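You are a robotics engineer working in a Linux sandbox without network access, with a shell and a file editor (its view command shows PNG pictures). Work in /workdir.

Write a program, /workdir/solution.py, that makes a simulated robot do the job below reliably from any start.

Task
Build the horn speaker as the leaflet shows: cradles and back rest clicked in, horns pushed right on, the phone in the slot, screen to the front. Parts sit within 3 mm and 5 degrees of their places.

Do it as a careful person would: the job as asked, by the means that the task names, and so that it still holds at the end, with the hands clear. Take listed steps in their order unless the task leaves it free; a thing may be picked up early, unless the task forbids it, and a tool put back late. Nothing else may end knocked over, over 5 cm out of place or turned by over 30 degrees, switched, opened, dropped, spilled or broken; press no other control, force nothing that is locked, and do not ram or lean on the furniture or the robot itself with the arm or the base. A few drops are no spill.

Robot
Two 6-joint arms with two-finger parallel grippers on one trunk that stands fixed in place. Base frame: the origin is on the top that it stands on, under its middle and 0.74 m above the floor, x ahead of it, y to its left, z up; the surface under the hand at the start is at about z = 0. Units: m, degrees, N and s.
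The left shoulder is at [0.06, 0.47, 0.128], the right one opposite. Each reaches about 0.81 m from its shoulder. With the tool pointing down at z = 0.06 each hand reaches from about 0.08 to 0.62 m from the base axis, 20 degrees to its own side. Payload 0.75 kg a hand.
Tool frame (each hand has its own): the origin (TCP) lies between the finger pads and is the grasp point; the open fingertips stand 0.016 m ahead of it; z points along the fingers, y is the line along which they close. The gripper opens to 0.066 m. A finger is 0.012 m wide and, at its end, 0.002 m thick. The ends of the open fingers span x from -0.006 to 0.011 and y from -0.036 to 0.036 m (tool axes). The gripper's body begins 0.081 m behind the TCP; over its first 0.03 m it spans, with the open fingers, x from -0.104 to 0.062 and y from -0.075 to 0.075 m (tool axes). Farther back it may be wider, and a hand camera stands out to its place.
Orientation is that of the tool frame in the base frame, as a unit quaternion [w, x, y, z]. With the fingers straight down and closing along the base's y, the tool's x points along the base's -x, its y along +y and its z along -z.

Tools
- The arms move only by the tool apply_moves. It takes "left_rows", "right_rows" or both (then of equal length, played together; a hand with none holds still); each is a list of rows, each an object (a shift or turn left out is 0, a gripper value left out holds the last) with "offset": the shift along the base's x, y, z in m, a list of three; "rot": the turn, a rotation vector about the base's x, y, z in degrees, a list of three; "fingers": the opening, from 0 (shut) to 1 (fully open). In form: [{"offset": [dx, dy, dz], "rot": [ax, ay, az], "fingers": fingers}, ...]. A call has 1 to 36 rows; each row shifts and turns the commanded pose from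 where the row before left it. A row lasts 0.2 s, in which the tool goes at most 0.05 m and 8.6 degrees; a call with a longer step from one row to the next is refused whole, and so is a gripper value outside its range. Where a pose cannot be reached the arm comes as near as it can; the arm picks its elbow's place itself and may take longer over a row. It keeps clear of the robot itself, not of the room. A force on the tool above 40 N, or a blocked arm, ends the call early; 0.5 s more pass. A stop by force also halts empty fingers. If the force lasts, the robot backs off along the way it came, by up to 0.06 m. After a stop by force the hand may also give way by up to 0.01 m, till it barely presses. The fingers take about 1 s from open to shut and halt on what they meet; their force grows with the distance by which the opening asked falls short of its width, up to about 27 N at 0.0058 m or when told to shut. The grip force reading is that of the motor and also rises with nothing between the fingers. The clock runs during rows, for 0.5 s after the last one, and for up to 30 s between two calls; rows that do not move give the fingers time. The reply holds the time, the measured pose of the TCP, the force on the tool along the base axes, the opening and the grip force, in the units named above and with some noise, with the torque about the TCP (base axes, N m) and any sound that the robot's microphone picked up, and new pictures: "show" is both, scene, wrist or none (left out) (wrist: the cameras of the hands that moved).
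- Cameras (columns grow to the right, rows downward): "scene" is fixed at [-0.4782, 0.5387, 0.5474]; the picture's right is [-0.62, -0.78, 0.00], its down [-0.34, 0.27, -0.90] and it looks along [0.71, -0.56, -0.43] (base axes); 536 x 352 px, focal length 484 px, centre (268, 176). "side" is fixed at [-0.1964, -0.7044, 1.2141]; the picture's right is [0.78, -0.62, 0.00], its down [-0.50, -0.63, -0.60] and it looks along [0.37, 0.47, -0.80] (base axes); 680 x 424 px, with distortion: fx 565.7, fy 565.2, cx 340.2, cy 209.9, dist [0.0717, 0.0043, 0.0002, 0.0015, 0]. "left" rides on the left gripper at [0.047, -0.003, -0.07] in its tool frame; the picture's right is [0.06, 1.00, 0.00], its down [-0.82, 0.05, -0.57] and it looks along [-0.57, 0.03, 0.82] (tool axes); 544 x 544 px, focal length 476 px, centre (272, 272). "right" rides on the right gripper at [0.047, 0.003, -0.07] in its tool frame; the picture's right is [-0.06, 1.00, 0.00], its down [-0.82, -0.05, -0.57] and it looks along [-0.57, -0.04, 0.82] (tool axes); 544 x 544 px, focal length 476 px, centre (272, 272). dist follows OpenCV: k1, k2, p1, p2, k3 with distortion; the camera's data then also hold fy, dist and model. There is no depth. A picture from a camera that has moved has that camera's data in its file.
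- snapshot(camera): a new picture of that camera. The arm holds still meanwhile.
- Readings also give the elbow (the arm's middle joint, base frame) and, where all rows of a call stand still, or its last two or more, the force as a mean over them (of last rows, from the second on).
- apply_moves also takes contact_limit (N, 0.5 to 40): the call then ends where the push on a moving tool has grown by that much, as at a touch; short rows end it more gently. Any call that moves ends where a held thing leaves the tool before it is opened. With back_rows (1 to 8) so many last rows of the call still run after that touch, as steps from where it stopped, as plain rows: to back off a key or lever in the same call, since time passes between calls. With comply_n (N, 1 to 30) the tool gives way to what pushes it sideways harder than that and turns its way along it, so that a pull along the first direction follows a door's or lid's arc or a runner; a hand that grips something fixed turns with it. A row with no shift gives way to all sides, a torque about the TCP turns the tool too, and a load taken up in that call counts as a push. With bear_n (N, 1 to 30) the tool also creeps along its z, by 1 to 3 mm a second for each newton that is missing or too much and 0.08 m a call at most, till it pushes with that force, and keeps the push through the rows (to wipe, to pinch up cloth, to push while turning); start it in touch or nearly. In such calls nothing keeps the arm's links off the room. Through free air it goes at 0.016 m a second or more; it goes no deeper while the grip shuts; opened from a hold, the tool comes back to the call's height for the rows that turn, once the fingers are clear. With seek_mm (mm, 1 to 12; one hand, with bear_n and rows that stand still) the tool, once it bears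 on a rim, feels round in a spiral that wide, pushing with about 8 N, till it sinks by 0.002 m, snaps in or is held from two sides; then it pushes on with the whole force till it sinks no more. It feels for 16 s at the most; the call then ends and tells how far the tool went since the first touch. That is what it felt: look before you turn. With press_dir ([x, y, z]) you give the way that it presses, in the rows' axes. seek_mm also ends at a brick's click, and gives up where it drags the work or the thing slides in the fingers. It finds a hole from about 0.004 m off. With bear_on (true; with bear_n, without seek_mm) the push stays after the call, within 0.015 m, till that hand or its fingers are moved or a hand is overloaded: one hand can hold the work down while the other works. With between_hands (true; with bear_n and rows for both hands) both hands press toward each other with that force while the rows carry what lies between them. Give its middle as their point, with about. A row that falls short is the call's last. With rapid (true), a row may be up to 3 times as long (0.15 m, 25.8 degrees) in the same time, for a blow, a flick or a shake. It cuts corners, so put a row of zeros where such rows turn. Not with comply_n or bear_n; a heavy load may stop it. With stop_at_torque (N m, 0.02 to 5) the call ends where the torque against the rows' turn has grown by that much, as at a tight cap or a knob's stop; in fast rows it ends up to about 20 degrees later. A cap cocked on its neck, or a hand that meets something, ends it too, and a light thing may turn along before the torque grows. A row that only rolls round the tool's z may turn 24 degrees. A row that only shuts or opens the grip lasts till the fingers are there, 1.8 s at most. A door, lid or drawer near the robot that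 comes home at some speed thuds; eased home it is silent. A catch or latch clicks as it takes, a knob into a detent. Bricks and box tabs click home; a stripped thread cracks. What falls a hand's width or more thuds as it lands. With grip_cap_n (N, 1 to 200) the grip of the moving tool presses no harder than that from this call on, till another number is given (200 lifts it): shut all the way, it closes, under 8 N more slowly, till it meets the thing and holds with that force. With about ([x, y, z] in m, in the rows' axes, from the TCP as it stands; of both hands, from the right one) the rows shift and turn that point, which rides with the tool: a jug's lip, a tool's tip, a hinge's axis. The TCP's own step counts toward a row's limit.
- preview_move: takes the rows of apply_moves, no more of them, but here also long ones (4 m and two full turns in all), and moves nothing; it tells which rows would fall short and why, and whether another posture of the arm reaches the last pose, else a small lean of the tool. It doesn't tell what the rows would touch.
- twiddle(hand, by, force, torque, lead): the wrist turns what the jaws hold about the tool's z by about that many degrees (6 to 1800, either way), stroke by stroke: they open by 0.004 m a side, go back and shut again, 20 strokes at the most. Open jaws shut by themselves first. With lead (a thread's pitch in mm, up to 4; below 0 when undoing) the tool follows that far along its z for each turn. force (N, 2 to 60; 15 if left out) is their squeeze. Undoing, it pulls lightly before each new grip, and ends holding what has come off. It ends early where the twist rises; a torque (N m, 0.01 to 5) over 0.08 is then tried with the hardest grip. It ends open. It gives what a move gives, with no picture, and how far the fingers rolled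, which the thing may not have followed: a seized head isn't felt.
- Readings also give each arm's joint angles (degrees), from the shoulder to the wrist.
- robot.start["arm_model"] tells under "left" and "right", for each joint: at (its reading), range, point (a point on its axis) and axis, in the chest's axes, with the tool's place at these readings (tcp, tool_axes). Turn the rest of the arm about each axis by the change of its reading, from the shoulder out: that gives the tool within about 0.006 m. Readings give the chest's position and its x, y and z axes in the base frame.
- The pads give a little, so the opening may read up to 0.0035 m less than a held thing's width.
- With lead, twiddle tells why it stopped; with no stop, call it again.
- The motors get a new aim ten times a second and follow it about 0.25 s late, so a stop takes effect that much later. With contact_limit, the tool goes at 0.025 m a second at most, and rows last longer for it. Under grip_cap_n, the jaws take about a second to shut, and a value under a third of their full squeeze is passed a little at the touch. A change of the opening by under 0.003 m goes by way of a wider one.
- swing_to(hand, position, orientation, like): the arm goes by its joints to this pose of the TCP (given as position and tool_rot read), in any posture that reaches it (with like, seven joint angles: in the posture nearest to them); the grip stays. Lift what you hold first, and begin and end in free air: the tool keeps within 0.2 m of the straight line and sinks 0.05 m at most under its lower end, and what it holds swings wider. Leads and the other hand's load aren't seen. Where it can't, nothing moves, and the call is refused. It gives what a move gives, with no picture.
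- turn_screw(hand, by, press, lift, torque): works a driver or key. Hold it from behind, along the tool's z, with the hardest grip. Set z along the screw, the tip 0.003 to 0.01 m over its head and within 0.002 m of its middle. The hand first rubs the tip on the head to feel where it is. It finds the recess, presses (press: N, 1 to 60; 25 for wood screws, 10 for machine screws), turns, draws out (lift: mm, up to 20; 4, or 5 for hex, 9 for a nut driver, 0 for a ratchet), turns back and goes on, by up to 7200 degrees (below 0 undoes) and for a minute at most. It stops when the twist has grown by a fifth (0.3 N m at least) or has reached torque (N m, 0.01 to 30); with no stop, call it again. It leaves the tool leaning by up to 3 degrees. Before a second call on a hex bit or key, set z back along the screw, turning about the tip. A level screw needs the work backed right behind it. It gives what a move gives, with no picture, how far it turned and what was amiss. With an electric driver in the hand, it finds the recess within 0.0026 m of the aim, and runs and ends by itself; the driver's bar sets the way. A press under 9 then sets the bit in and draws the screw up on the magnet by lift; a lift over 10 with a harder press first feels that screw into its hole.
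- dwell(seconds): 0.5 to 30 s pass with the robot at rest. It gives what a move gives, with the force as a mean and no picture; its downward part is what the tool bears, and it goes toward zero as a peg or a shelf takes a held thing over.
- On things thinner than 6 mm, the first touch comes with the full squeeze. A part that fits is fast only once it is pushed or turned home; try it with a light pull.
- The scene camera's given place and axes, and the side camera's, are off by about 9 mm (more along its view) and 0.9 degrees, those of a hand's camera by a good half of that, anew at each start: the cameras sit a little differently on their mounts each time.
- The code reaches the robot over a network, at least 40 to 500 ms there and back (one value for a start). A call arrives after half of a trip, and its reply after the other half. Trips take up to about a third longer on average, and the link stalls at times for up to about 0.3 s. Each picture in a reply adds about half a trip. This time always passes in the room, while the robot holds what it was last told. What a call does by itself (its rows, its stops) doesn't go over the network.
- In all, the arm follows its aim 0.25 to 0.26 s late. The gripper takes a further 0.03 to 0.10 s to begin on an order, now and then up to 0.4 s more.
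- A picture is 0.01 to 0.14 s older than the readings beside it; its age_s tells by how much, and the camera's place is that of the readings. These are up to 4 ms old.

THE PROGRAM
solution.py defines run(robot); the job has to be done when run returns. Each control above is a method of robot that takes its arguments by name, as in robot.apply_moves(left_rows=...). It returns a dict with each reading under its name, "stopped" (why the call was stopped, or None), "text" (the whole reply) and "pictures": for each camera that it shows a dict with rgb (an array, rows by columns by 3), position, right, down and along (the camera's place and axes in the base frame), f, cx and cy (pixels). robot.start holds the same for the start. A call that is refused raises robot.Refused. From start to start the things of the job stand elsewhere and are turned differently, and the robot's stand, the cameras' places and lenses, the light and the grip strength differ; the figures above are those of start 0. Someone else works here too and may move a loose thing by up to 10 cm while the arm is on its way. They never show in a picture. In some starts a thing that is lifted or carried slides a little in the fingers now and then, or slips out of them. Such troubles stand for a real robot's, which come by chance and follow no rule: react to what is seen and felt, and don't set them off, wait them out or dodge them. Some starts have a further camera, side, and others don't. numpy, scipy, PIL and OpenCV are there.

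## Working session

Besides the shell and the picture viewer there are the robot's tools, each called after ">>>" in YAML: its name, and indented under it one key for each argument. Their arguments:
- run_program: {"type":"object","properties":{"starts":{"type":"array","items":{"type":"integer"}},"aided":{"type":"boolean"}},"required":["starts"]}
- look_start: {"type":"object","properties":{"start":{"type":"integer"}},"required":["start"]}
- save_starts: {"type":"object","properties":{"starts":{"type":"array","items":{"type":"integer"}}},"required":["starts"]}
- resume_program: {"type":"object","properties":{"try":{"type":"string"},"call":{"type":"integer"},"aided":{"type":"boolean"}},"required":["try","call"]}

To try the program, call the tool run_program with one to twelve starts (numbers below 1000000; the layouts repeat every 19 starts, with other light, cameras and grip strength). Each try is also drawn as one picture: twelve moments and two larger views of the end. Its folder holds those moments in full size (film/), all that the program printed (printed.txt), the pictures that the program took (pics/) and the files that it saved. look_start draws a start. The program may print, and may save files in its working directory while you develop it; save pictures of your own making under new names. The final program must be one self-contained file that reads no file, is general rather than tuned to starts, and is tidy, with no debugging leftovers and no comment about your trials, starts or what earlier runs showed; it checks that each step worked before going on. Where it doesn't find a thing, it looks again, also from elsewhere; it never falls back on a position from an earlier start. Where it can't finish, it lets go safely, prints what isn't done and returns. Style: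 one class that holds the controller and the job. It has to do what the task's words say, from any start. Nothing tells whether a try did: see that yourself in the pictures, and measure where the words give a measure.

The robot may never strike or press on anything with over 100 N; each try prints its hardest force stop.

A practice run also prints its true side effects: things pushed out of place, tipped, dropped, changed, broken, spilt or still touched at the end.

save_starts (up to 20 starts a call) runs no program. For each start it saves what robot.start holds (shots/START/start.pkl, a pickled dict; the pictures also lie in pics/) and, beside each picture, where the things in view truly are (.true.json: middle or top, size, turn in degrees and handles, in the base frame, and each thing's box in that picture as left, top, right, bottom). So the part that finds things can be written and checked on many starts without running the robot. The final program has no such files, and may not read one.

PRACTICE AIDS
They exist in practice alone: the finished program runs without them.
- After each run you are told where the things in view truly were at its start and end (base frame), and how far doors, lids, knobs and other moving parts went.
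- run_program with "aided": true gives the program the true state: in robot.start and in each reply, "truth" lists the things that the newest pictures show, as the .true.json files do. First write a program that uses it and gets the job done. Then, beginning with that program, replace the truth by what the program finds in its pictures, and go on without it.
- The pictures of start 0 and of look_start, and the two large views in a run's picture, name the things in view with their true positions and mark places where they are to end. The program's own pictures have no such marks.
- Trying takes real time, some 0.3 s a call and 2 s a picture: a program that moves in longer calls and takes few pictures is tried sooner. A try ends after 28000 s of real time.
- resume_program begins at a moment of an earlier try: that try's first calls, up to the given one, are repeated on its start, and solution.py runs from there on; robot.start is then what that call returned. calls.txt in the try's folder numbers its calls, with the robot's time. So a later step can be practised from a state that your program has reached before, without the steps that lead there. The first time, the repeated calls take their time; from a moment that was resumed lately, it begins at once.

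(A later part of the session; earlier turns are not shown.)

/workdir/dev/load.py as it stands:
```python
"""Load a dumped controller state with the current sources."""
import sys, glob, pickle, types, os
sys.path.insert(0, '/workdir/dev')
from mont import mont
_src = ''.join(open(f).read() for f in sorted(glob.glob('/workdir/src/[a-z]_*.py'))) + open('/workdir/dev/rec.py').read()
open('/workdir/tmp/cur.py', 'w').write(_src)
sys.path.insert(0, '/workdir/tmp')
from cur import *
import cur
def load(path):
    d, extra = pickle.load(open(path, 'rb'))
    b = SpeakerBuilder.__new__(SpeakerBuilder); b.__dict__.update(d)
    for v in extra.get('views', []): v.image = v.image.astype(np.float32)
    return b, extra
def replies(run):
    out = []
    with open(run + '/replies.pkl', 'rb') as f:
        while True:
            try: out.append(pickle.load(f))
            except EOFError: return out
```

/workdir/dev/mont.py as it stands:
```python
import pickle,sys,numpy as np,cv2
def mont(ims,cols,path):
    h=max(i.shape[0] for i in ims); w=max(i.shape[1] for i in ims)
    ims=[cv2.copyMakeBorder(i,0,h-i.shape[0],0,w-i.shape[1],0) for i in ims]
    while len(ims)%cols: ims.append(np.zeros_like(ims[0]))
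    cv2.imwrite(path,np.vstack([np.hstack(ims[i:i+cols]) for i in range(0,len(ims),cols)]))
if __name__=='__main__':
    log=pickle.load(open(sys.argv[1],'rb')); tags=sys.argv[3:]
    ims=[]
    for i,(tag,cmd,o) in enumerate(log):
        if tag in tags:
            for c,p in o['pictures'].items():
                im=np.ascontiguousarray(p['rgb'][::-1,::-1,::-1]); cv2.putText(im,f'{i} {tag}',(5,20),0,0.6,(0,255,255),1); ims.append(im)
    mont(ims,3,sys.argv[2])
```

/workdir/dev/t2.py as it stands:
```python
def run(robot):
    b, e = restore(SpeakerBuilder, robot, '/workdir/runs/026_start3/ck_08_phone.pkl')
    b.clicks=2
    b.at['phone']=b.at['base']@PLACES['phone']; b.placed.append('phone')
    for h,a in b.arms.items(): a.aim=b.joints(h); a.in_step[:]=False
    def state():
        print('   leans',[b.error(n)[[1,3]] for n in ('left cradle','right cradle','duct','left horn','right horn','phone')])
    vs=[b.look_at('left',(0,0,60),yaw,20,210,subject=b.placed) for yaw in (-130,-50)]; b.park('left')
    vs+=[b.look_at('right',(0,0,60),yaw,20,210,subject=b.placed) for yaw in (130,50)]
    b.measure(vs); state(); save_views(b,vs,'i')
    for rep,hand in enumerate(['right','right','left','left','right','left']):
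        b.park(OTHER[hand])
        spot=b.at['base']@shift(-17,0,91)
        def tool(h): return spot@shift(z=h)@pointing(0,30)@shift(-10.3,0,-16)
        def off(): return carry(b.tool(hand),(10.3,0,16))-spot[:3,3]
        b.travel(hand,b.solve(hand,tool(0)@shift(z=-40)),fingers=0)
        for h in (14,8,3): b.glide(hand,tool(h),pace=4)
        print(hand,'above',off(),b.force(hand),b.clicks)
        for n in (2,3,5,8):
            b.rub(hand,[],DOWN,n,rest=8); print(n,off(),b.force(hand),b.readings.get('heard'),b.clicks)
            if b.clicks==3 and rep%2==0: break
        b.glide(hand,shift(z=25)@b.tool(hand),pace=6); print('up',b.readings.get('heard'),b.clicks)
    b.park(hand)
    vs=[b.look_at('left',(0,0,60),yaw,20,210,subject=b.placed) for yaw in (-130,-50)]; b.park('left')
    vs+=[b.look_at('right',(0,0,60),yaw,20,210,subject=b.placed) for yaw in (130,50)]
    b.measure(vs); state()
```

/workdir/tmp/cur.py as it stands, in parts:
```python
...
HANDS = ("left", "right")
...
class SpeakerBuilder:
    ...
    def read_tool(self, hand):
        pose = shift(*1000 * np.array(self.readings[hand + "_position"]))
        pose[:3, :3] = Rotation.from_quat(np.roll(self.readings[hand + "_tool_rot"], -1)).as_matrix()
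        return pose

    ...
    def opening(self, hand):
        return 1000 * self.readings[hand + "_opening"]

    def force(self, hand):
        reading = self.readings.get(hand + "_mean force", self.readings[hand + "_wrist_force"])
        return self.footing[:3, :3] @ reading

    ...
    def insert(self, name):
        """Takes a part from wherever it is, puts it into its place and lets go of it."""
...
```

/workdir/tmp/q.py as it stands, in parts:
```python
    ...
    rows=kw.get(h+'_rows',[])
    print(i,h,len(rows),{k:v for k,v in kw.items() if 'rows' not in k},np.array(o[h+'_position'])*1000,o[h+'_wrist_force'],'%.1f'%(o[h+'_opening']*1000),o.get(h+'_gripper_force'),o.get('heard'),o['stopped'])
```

```bash
cd /workdir; for s in 12 2 4 5; do echo == $s; grep -E "Trying|present|meet|pick|result|STOP|HEARD|cost|hunt|off |checkpoint" runs/029_start$s/printed.txt | cut -c1-150 | grep -v "checkpoint" ; done | head -230
```

```text
== 12
   left cradle right right cost 1.3 1.7 [ 0.  0. 17.] [-0.17  0.   -0.98] 20.0 [ 0.  0. 17.] [-0.17  0.   -0.98] 20.0
   pick 0.68 76 [ 0.82  0.03 -1.1   0.02 -0.47  0.01]
   present 0.83 431 [-1.14  0.58 -2.27 -0.41  1.1   0.19] [0.95 0.83 0.97]
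   result 0.92 [ 0.07  0.04 -0.03  0.05  0.01 -0.03] t 172 clicks 1
   right cradle right right cost 0.3 0.4 [ 0.  0. 17.] [ 0.  0. -1.] 20.0 [ 0.  0. 17.] [ 0.  0. -1.] 20.0
   pick 0.88 118 [ 0.51 -0.01  0.02 -0.47 -0.17 -0.22]
   present 0.83 441 [-0.41 -0.82 -0.33  0.19 -0.03  0.32] [0.89 0.88 0.98]
   result 0.97 [0.02 0.08 0.12 0.15 0.11 0.47] t 264 clicks 2
   duct left left cost 0.3 0.1 [ 0.  0. -2.] [ 0.  0. -1.] 64.0 [ 0.  0. -2.] [ 0.  0. -1.] 64.0
   pick 0.99 261 [ 0.05  0.06  0.16 -0.16  0.01  0.07]
   present 0.81 1158 [ 0.13 -0.87 -0.03 -0.01  0.25 -0.23] [0.83 0.89 1.  ]
   result 0.87 [ 0.31  1.05  0.15 -0.   -0.16 -0.12] t 341 clicks 1
   left horn left left cost 0.2 0.1 [26.  0.  0.] [ 0.  0. -1.] 66.0 [26.  0.  0.] [ 0.  0. -1.] 66.0
   pick 1.00 76 [ 0.27  0.14  0.19  0.03 -0.25 -0.04]
   present 0.77 55 [ 0.42 -1.19 -0.16  0.14 -0.32  0.28] [0.86]
   result 0.88 [ 0.9   0.08 -0.29 -0.81 -0.01  0.11] t 407 clicks 0
   right horn right right cost 0.5 0.2 [26.  0.  0.] [ 0.17  0.   -0.98] 66.0 [26.  0.  0.] [ 0.17  0.   -0.98] 64.0
   pick 1.00 90 [-0.23 -0.05  0.23 -0.05 -0.23  0.04]
   present 0.76 206 [-0.67  0.44 -0.03  0.18  0.53 -0.05] [0.94 0.85]
   result 0.89 [-0.79 -1.86 -1.66  2.92 -0.09 -0.18] t 478 clicks 0
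Trying again: the fingers missed the left horn.
   off 2
   back rest left left cost 1.6 1.4 [ 0.  0. 95.] [ 0.  0. -1.] 64.0 [ 0.  0. 95.] [ 0.  0. -1.] 64.0
   pick 0.73 109 [ 0.93  0.76 -1.18  0.26  1.43  3.36]
   present 0.80 392 [-3.53  0.26 -1.76 -0.15 -1.63 -0.17] [0.82 0.88 0.94]
   result 0.83 [-0.06 -0.18 -0.31 -0.04  0.11  0.24] t 760 clicks 3
   phone left left cost 0.1 0.1 [ 0.  0. 98.] [ 0. -0. -1.] 28.0 [ 0.  0. 98.] [ 0. -0. -1.] 28.0
   pick 0.86 55 [ 0.59  0.07 -1.53  0.36 -0.26  0.09]
   present 0.83 548 [ 0.36 -0.19 -1.99  0.11 -0.38 -0.  ] [0.93 0.9  0.91]
   result 0.81 [-0.31  0.61  0.2  -0.    0.08  0.33] t 839 clicks 1
   off 2
   off 2
Trying again: the right arm can't reach.
   off 2
   off 3
== 2
   left cradle right right cost 1.3 1.9 [ 0.  0. 17.] [-0.17  0.   -0.98] 20.0 [ 0.  0. 17.] [-0.17  0.   -0.98] 20.0
   pick 0.85 91 [ 0.22  0.22 -0.03  0.33  0.11  0.06]
   present 0.79 430 [-2.29 -0.42 -1.69  0.11 -0.11 -0.04] [0.86 0.83 0.87]
   result 0.94 [ 0.09 -0.03  0.03  0.1  -0.   -0.12] t 168 clicks 1
   right cradle right right cost 0.3 0.4 [ 0.  0. 17.] [ 0.  0. -1.] 20.0 [ 0.  0. 17.] [ 0.  0. -1.] 20.0
   pick 0.81 104 [ 0.19  0.09  0.64 -0.52 -0.13 -0.36]
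   present 0.76 412 [-0.19 -0.63  0.58 -0.15  0.01  0.15] [0.75 0.85 0.91]
   result 0.97 [0.09 0.01 0.1  0.24 0.02 0.12] t 260 clicks 2
   duct left left cost 0.1 0.1 [ 0. -0. -2.] [ 0. -0. -1.] 64.0 [ 0. -0. -2.] [ 0. -0. -1.] 64.0
   pick 0.97 249 [-0.8  -0.03  0.25 -0.08 -0.12  0.06]
   present 0.81 1121 [-0.41  0.08  2.24 -0.07  0.2  -0.04] [0.84 0.89 0.93]
   result 0.87 [ 0.22  1.56  0.19  0.   -0.16  0.18] t 339 clicks 0
   left horn left left cost 0.2 0.1 [26.  0.  0.] [ 0.  0. -1.] 66.0 [26.  0.  0.] [ 0.  0. -1.] 66.0
   pick 1.00 66 [ 0.01  0.25  0.26  0.02 -0.3  -0.04]
   present 0.84 53 [ 0.62  0.27 -0.05  0.51  0.07  0.1 ] [1.]
   result 0.94 [-0.6   0.38 -0.07 -0.23  0.18  0.33] t 404 clicks 0
   right horn right right cost 0.5 0.3 [26.  0.  0.] [ 0.17  0.   -0.98] 66.0 [26.  0.  0.] [ 0.17  0.   -0.98] 64.0
   pick 1.00 83 [-0.37 -0.09  0.29  0.14 -0.25 -0.09]
   present 0.74 202 [ 0.44  0.01 -0.2   0.01  0.71  0.24] [0.9  0.92]
   result 0.91 [ 0.26 -0.35 -0.96  1.53 -0.06 -0.06] t 468 clicks 0
   off 2
   back rest right left cost 1.8 1.4 [-0.  0. 35.] [-1.  0.  0.] 64.0 [ 0.  0. 95.] [ 0.  0. -1.] 64.0
   pick 0.94 131 [-0.21  0.07  0.3  -0.18  0.19 -0.09]
   meet 0.67 217 [-0.01  2.63  8.09 -0.23  2.64  1.85]
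   present 0.75 350 [ 3.26  0.72  1.69 -0.57  2.15  0.54] [0.82 0.89 0.95]
   result 0.82 [-0.02  0.35 -0.55 -0.1   0.12  0.07] t 613 clicks 3
   phone left left cost 0.2 0.1 [ 0.  0. 98.] [ 0. -0. -1.] 28.0 [ 0.  0. 98.] [ 0. -0. -1.] 28.0
   pick 0.82 66 [ 0.43  0.11 -0.13 -0.01 -0.    0.15]
   present 0.68 496 [-0.12 -0.49 18.1   0.01  0.13  0.09] [0.94 0.91 0.96]
   result 0.80 [-0.18  2.49  0.14  0.37 -0.61  0.05] t 689 clicks 1
   off 2
   off 2
Trying again: the right arm can't reach.
   off 3
== 4
   left cradle right right cost 0.4 0.4 [ 0.  0. 17.] [ 0.  0. -1.] 20.0 [ 0.  0. 17.] [ 0.  0. -1.] 20.0
   pick 0.77 85 [ 0.34  0.21 -0.02  0.27 -0.14  0.01]
   present 0.78 416 [-1.49 -0.44 -1.27  0.27 -0.3   0.67] [0.92 0.89 0.93]
   result 0.92 [ 0.08  0.03  0.02  0.1  -0.06 -0.06] t 154 clicks 1
   right cradle right right cost 0.2 0.3 [ 0.  0. 17.] [ 0.  0. -1.] 20.0 [ 0.  0. 17.] [ 0.  0. -1.] 20.0
   pick 0.78 87 [ 0.73  0.58 -0.21  0.45 -0.44 -0.63]
   present 0.79 457 [-0.05 -0.82 -0.58  0.03 -0.2  -0.07] [0.87 0.89 0.97]
   result 0.97 [ 0.11 -0.04  0.07  0.2  -0.08  0.22] t 221 clicks 2
   duct left left cost 0.4 0.1 [ 0.  0. -2.] [ 0.  0. -1.] 58.0 [ 0.  0. -2.] [ 0.  0. -1.] 64.0
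   pick 0.99 267 [ 0.1  -0.03 -0.08 -0.02 -0.33 -0.02]
   STOP 97 stopped in row 8 (left hand): the held thing left the tool; the commanded pose is now the measured one
Trying again: the duct slipped out of the fingers.
   hunt duct [-27.28 169.62  35.05] [ 0. -0.  1.] 0.90 2.06 2103
   duct left left cost 0.4 0.1 [ 0.  0. -2.] [ 0.  0. -1.] 64.0 [ 0.  0. -2.] [ 0.  0. -1.] 64.0
   pick 0.99 260 [-0.33  0.64  0.12  0.28 -0.48 -0.04]
   present 0.84 1146 [-0.18  1.41  0.18  0.15  0.25  0.14] [0.84 0.91 0.95]
   result 0.87 [ 0.36  0.4   0.05  0.02 -0.2  -0.38] t 341 clicks 2
   left horn left left cost 0.3 0.1 [26.  0.  0.] [ 0.  0. -1.] 66.0 [26.  0.  0.] [ 0.  0. -1.] 66.0
   pick 1.00 73 [ 0.12  0.26  0.17  0.02 -0.18  0.03]
   present 0.69 210 [ 0.71  0.89 -0.35  0.35  0.52 -0.2 ] [0.84 0.95]
   result 0.87 [-0.13  0.33 -0.84 -1.2   0.46 -0.05] t 419 clicks 1
   right horn right right cost 0.2 0.1 [26.  0.  0.] [ 0.  0. -1.] 66.0 [26.  0.  0.] [ 0.  0. -1.] 66.0
   pick 1.00 73 [-0.05 -0.07  0.35  0.11 -0.28  0.03]
   present 0.82 61 [ 0.34 -0.33 -0.01  0.12 -0.18  0.16] [0.98]
   result 0.94 [-1.03 -1.13 -0.85  2.5  -0.19 -0.01] t 481 clicks 1
   off 1
   off 1
   off 1
   off 1
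   off 2
   back rest left left cost 1.3 1.4 [ 0.  0. 95.] [ 0.  0. -1.] 64.0 [ 0.  0. 95.] [ 0.  0. -1.] 64.0
   pick 0.66 90 [-0.05  0.22  0.18  0.06 -0.17 -0.05]
   present 0.80 464 [-0.27  0.56 -0.79 -0.97  0.01 -0.2 ] [0.89 0.9  0.97]
   result 0.77 [-0.22  0.22 -0.36  0.08  0.29 -0.18] t 776 clicks 3
   phone right right cost 0.2 0.1 [ 0.  0. 98.] [ 0.  0. -1.] 28.0 [ 0.  0. 98.] [ 0.  0. -1.] 28.0
   pick 0.81 55 [ 1.18  2.64 -1.82  0.97 -0.47  0.35]
   present 0.76 506 [10.14  1.    4.61 -0.03  4.23 -0.09] [0.96 0.88 0.95]
   result 0.80 [-0.4  -1.45  0.11 -0.3  -0.45 -0.34] t 863 clicks 1
   off 2
   off 2
   off 2
   off 3
== 5
   left cradle right right cost 0.4 0.4 [ 0.  0. 17.] [ 0.  0. -1.] 20.0 [ 0.  0. 17.] [ 0.  0. -1.] 20.0
   pick 0.79 87 [ 0.27 -0.21 -0.02 -0.05 -0.24  0.13]
   present 0.77 447 [-0.07 -0.   -0.46  0.65  0.1   0.24] [0.95 0.88 0.94]
   result 0.89 [ 0.06  0.06 -0.03  0.08 -0.05 -0.05] t 168 clicks 1
   right cradle right right cost 0.3 0.4 [ 0.  0. 17.] [ 0.  0. -1.] 20.0 [ 0.  0. 17.] [ 0.  0. -1.] 20.0
   pick 0.70 77 [ 1.45  0.46 -0.63  0.3  -1.05 -0.45]
   present 0.79 420 [ 1.24 -0.39 -0.73  0.37  0.9  -0.13] [0.86 0.81 0.99]
   result 0.93 [ 0.06  0.02  0.03  0.25 -0.06 -0.2 ] t 241 clicks 2
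   duct left left cost 0.2 0.1 [ 0.  0. -2.] [ 0.  0. -1.] 64.0 [ 0.  0. -2.] [ 0.  0. -1.] 64.0
   pick 0.24 68 [ 4.56 -1.96 -0.29  4.5  -2.41  0.89]
Trying again: the duct isn't where it was.
   hunt duct [ 70.96 182.15  35.15] [ 0. -0.  1.] 0.91 2.01 2143
   duct left left cost 0.1 0.1 [ 0. -0. -2.] [ 0. -0. -1.] 64.0 [ 0. -0. -2.] [ 0. -0. -1.] 64.0
   pick 0.99 293 [ 0.04 -0.05 -0.1  -0.11 -0.01 -0.02]
   present 0.81 1198 [-0.07  0.56 -0.08  0.05  0.01 -0.15] [0.83 0.89 0.96]
   result 0.85 [-0.57  1.31  0.12  0.05 -0.19  0.17] t 349 clicks 0
   left horn left left cost 0.3 0.1 [26.  0.  0.] [ 0.  0. -1.] 66.0 [26.  0.  0.] [ 0.  0. -1.] 66.0
   pick 1.00 79 [ 0.29  0.05  0.18 -0.09 -0.11  0.05]
   present 0.70 217 [ 0.34  0.59  0.12  0.32 -0.22 -0.62] [0.84 0.96]
   result 0.78 [-0.71  1.46 -2.08 -3.7   0.61  0.02] t 429 clicks 1
   right horn right right cost 0.5 0.3 [26.  0.  0.] [ 0.17  0.   -0.98] 66.0 [26.  0.  0.] [ 0.17  0.   -0.98] 66.0
   pick 1.00 80 [-0.24 -0.17  0.43  0.06 -0.34  0.21]
   present 0.79 219 [ 0.09  1.45 -0.28  0.05  0.68 -0.53] [0.96 0.93]
   result 0.93 [-0.04 -1.26  0.53  1.67 -0.11 -0.18] t 499 clicks 1
   off 0
   off 1
   off 1
   off 2
   back rest left left cost 1.3 1.4 [ 0.  0. 95.] [ 0.  0. -1.] 64.0 [ 0.  0. 95.] [ 0.  0. -1.] 64.0
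   pick 0.70 115 [-0.08 -0.   -0.18  0.04 -0.19 -0.29]
   present 0.76 456 [-0.09 -0.12 -1.84 -0.12 -0.03 -0.12] [0.86 0.86 0.95]
   result 0.76 [-0.11  0.14 -0.37  0.22  0.29 -0.42] t 782 clicks 3
   phone right right cost 0.2 0.1 [ 0.  0. 98.] [ 0.  0. -1.] 28.0 [ 0.  0. 98.] [ 0.  0. -1.] 28.0
   pick 0.66 39 [ 0.06 -0.09 -0.1  -0.01  0.03 -0.01]
   present 0.84 571 [-0.2   0.25 -0.52  0.2  -0.    0.08] [0.95 0.93 0.92]
   result 0.92 [ 1.55 -2.33  0.24 -0.51 -0.61  0.06] t 861 clicks 3
Trying again: the fingers missed the right horn.
   off 2
   off 2
   off 1
   off 2
   off 1
Trying again: the left arm can't reach.
   off 1
   off 2
   off 3
```

```bash
cd /workdir; for s in 12 2 4 5; do echo == $s; grep -E "click (left|right)|off " runs/029_start$s/printed.txt | cut -c1-150 ; done; grep -E "press|inspect|Trying" runs/029_start5/printed.txt | cut -c1-150
```

```text
== 12
   click right duct 2 [ 0.03 -1.26 -0.55] [-0.43  3.51  1.63] 2
   off 2
   click right duct 2 [ 1.28 -1.88 -0.32] [-0.97 -0.15  4.35] 2
   click right duct 3.0 [ 1.36 -1.67 -0.41] [-1.23 -0.78  4.71] 3
   off 2
   click left duct 2 [ 0.22 -0.7   0.11] [-0.51 -0.35  4.25] 3
   off 2
   click right duct 2 [ 0.7   0.19 -0.3 ] [-0.14  4.27  1.87] 3
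   off 2
   click left duct 2 [-0.4  -0.07  0.13] [-0.01  0.54  3.61] 3
   off 3
== 2
   click right duct 2 [ 0.39 -1.63  0.45] [-0.74 -2.63  3.3 ] 2
   off 2
   click right duct 2 [-0.47  0.71  0.43] [-0.49  3.56  1.73] 3
   off 2
   click left duct 2 [ 0.9   0.13 -0.06] [-1.36 -0.61  4.71] 3
   off 2
   click right duct 2 [-0.12  0.1   0.51] [-0.4   3.53  1.9 ] 2
   click right duct 3.0 [-0.02  0.1   0.5 ] [-0.81  2.55  3.86] 3
   off 3
== 4
   click right duct 2 [-0.17 -0.29 -0.31] [-0.89 -0.39  3.2 ] 1
   click right duct 3.0 [-0.07 -0.29 -0.31] [-1.12 -0.14  4.03] 2
   off 1
   click left duct 2 [-0.09 -0.07 -0.03] [-0.96 -3.93  2.18] 1
   click left duct 3.25 [ 0.13 -0.15 -0.04] [-1.69 -2.91  4.09] 1
   click left duct 6.5 [ 0.26 -0.22 -0.06] [-1.98 -1.55  6.7 ] 2
   off 1
   click right duct 2 [ 0.96 -0.18  0.02] [-0.12  0.1   4.52] 2
   off 1
   click left duct 2 [-0.03 -0.62  0.19] [-0.12 -0.55  4.19] 2
   off 1
   click right duct 2 [-0.8   0.03 -0.1 ] [-0.11 -0.73  3.13] 1
   click right duct 4.0 [-0.8   0.13 -0.1 ] [-0.16 -0.95  4.98] 2
   off 2
   click right duct 2 [ 0.82 -0.7  -0.36] [-1.21 -0.41  3.75] 3
   off 2
   click left duct 2 [1.25 2.14 0.01] [-0.87  0.6   3.57] 3
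   off 2
   click right back rest 2 [-0.45 -0.65 -0.09] [2.49 3.34 1.97] 2
   click right back rest 3.5 [-0.56 -0.76 -0.11] [3.05 3.16 4.21] 2
   click right back rest 7.0 [-0.68 -0.67 -0.24] [2.71 2.2  7.  ] 2
   off 2
   click left duct 2 [ 1.67 -1.33  0.11] [-0.22  1.57  2.08] 2
   click left duct 3.75 [ 1.7  -1.51  0.09] [-0.39  0.16  4.8 ] 3
   off 3
== 5
   click right duct 2 [ 0.41 -1.01 -0.27] [-0.36  0.    3.31] 1
   click right duct 3.0 [ 0.51 -1.01 -0.27] [-0.73  0.75  4.63] 2
   off 0
   click left duct 2 [ 0.48 -0.17 -0.37] [-0.55 -3.97  2.36] 2
   off 1
   click right duct 2 [-0.51 -0.8  -0.1 ] [-0.22 -0.1   3.88] 2
   off 1
   click left duct 2 [ 0.72 -2.1  -0.26] [0.1  1.21 2.43] 2
   off 2
   click right duct 2 [ 0.7  -1.5   0.22] [-1.24  0.42  3.84] 3
   off 2
   click left duct 2 [-0.2   0.    0.23] [-1.08  1.07  3.28] 3
   off 2
   click right back rest 2 [0.02 0.02 0.74] [ 0.24 -0.8   3.95] 2
   click right back rest 3.5 [0.02 0.02 0.64] [ 0.46 -0.33  5.45] 2
   click right back rest 7.0 [0.03 0.12 0.64] [0.75 0.06 8.53] 2
   off 1
   click left duct 2 [0.7  1.81 0.22] [-1.08  3.55  3.34] 2
   click left duct 3.75 [0.79 1.72 0.23] [-1.47  3.16  4.5 ] 2
   click left duct 7.5 [1.08 0.83 0.09] [-2.15  2.56  8.45] 2
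   off 2
   click right duct 2 [ 0.89 -0.99  0.34] [-1.47 -0.38  4.51] 2
   click right duct 4.0 [ 0.99 -0.99  0.34] [-1.46 -0.56  4.38] 2
   click right duct 8.0 [ 0.97 -0.9   0.24] [-2.5  -0.92  8.96] 2
   off 1
   click right duct 2 [0.23 0.17 0.54] [-1.32  0.59  4.  ] 2
   click right duct 3.0 [0.23 0.17 0.54] [-1.22  0.7   3.69] 2
   click right duct 6.0 [0.23 0.17 0.44] [-2.09 -0.26  6.8 ] 2
   off 1
   click left duct 2 [-0.19 -0.03  0.13] [-1.37  0.31  4.33] 2
   click left duct 3.25 [-0.19 -0.03  0.13] [-0.91  0.97  4.29] 2
   click left duct 6.5 [-0.19 -0.13  0.03] [-1.89  1.03  6.84] 2
   off 2
   click right back rest 2 [ 0.16 -0.02  0.46] [2.46 2.66 2.46] 3
   off 3
Trying again: the duct isn't where it was.
   inspect 1 
   press [0.13 2.42] [ 0.19 -1.69  3.37] [ 0.44  0.48 -1.43] [-0.09  0.    0.03] 0
   press [ 1.21 -1.15] [0.55 0.44 1.09] [-0.74  3.38  1.16] [-0.41 -2.2   0.47] 0
   press [-0.56 -0.3 ] [0.21 0.52 0.74] [0.51 0.79 3.88] [1.01 1.85 0.86] 0
   press [-0.21 -0.1 ] [0.07 0.61 0.64] [0.39 0.09 4.59] [0.71 2.06 0.85] 1
   inspect 0 
   inspect 3 
Trying again: the fingers missed the right horn.
   inspect 3 
   press [0.74 1.72] [ 0.33 -0.88  1.53] [ 0.27  0.62 -0.16] [ 0.45 -0.94 -0.03] 1
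   press [0.47 0.13] [0.16 0.52 0.43] [-0.16  2.86  1.42] [-0.3  -1.54 -0.02] 1
   inspect 1 
Trying again: the left arm can't reach.
   inspect 1 
   inspect 3 
```

```bash
cd /workdir; grep -n -B3 -A6 "fingers missed" runs/029_start12/printed.txt | cut -c1-140; grep -n "checkpoint" runs/029_start12/printed.txt runs/029_start5/printed.txt | grep fast; python3 - <<'EOF'
import sys; sys.path.insert(0,'/workdir/dev')
from load import *
for run in ('029_start12','029_start5'):
    R=replies('/workdir/runs/'+run)
    for i,(n,kw,o) in enumerate(R):
        for h in HANDS:
            rows=kw.get(h+'_rows')
            if rows and rows[0].get('fingers')==0 and len(rows)==2:
                p=R[i-1][2]
                print(run,i,h,'%.1f'%(o[h+'_opening']*1000),o[h+'_gripper_force'],1000*(np.array(o[h+'_position'])-p[h+'_position']),o[h+'_wrist_force'],o.get('heard'),o['stopped'],'dt %.1f'%(o['time_s']-p['time_s']))
EOF
grep -h "  pick" runs/02[6-9]*/printed.txt | awk '{print $2}' | sort -n | uniq -c | tr '\n' ' '
```

```text
77-      duct [ 0.23  1.16  0.11  0.02 -0.03 -0.43] 
78-      left horn [ 1.27  3.75 -1.28 -2.59 -0.06 -0.3 ] 
79-      right horn [-0.88 -2.03 -1.54  2.87 -0.05 -0.15]
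80:Trying again: the fingers missed the left horn.
81-checkpoint 07_fast call 214
82-   cpu 93 t 535
83-   inspect 0 
84-      left cradle [-0.06  0.11  0.08 -0.06  0.    0.05] 
85-      right cradle [ 0.25 -0.08 -0.01  0.08 -0.06 -0.01] 
86-      duct [-0.07  0.96  0.08  0.02 -0.04  0.17] 
runs/029_start12/printed.txt:72:checkpoint 06_fast call 192
runs/029_start12/printed.txt:81:checkpoint 07_fast call 214
runs/029_start12/printed.txt:123:checkpoint 10_fast call 343
runs/029_start12/printed.txt:139:checkpoint 11_fast call 372
runs/029_start5/printed.txt:77:checkpoint 07_fast call 210
runs/029_start5/printed.txt:127:checkpoint 10_fast call 368
runs/029_start5/printed.txt:138:checkpoint 11_fast call 401
runs/029_start5/printed.txt:175:checkpoint 12_fast call 499
029_start12 34 right 4.7 33.1 [ 1.5 -0.1  0.3] [-0.5, -1.7, 1.1] None None dt 1.5
029_start12 68 right 4.8 33.1 [-0.2  0.4 -0.5] [-0.1, -0.1, 4.5] None None dt 1.4
029_start12 101 left 43.1 32.9 [ 0.2  0.5 -0.3] [0.3, 0.0, 4.1] None None dt 2.0
029_start12 132 left 49.0 32.8 [ 0.1 -0.7  0. ] [-0.1, -0.1, -0.6] None None dt 1.8
029_start12 165 right 48.8 32.3 [ 0.1 -0.2 -0.2] [-0.5, 0.2, 3.7] None None dt 1.9
029_start12 212 left 51.6 32.5 [ 0.7  0.4 -1.3] [-0.8, -0.6, 1.4] None None dt 1.5
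029_start12 231 left 50.3 32.7 [-1.6 -0.5 -2.1] [0.3, -0.3, 2.5] snap None dt 2.2
029_start12 239 right 49.6 33.6 [0.2 0.1 0.4] [0.2, -0.4, 0.4] pop None dt 1.8
029_start12 282 left 42.9 33.2 [-1.1 -0.4 -0.1] [1.6, -3.3, 0.3] None None dt 1.9
029_start12 319 left 7.4 33.4 [ 0.3 -1.   0.9] [-1.8, 4.1, 0.0] None None dt 1.5
029_start5 35 right 5.0 29.9 [ 0.5  0.  -0.3] [-0.9, -3.0, -0.6] None None dt 1.4
029_start5 72 right 4.9 30.1 [-0.1 -0.5 -0.1] [-0.4, -0.7, 3.7] None None dt 1.2
029_start5 112 left 42.8 29.9 [ 0.   0.5 -0.5] [-0.1, 0.2, 4.6] None None dt 1.4
029_start5 145 left 49.1 30.0 [ 0.2  0.2 -0.5] [0.0, 0.0, 6.8] None None dt 1.4
029_start5 184 right 49.1 30.1 [0.2 0.6 0.8] [0.2, 0.1, 0.7] None None dt 1.4
029_start5 229 left 49.3 30.0 [-0.5 -0.4  0.7] [0.2, -0.4, -0.1] None None dt 1.7
029_start5 238 right 49.2 29.5 [ 1.3 -0.3  0.5] [0.3, 0.3, -0.2] None None dt 1.7
029_start5 308 left 43.0 29.8 [ 0.7 -0.6  2. ] [0.2, -1.1, 0.1] None None dt 1.9
029_start5 345 right 7.3 29.6 [0.  0.7 0.1] [-0.1, -1.1, -0.1] None None dt 1.6
029_start5 387 left 49.3 30.0 [1.5 0.7 0.6] [-0.1, -0.8, 0.6] pop, pop None dt 2.3
029_start5 396 right 51.5 29.9 [ 0.7 -0.1  0.1] [-0.7, -1.0, 1.0] snap None dt 1.3
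029_start5 419 left 49.0 29.7 [-0.8 -1.4  1.7] [-1.2, -0.1, 0.1] None None dt 1.4
029_start5 427 right 49.3 29.4 [-0.7  0.8  1.4] [0.5, -0.9, 0.1] pop, pop None dt 1.4
      1 0.24       1 0.53       1 0.61       3 0.66       1 0.68       1 0.69       2 0.70       2 0.71       1 0.73       1 0.75       1 0.77       1 0.78       2 0.79       2 0.81       1 0.82       1 0.84       2 0.85       1 0.86       2 0.88       1 0.91       1 0.92       1 0.94       1 0.97       1 0.98       7 0.99      12 1.00 
```

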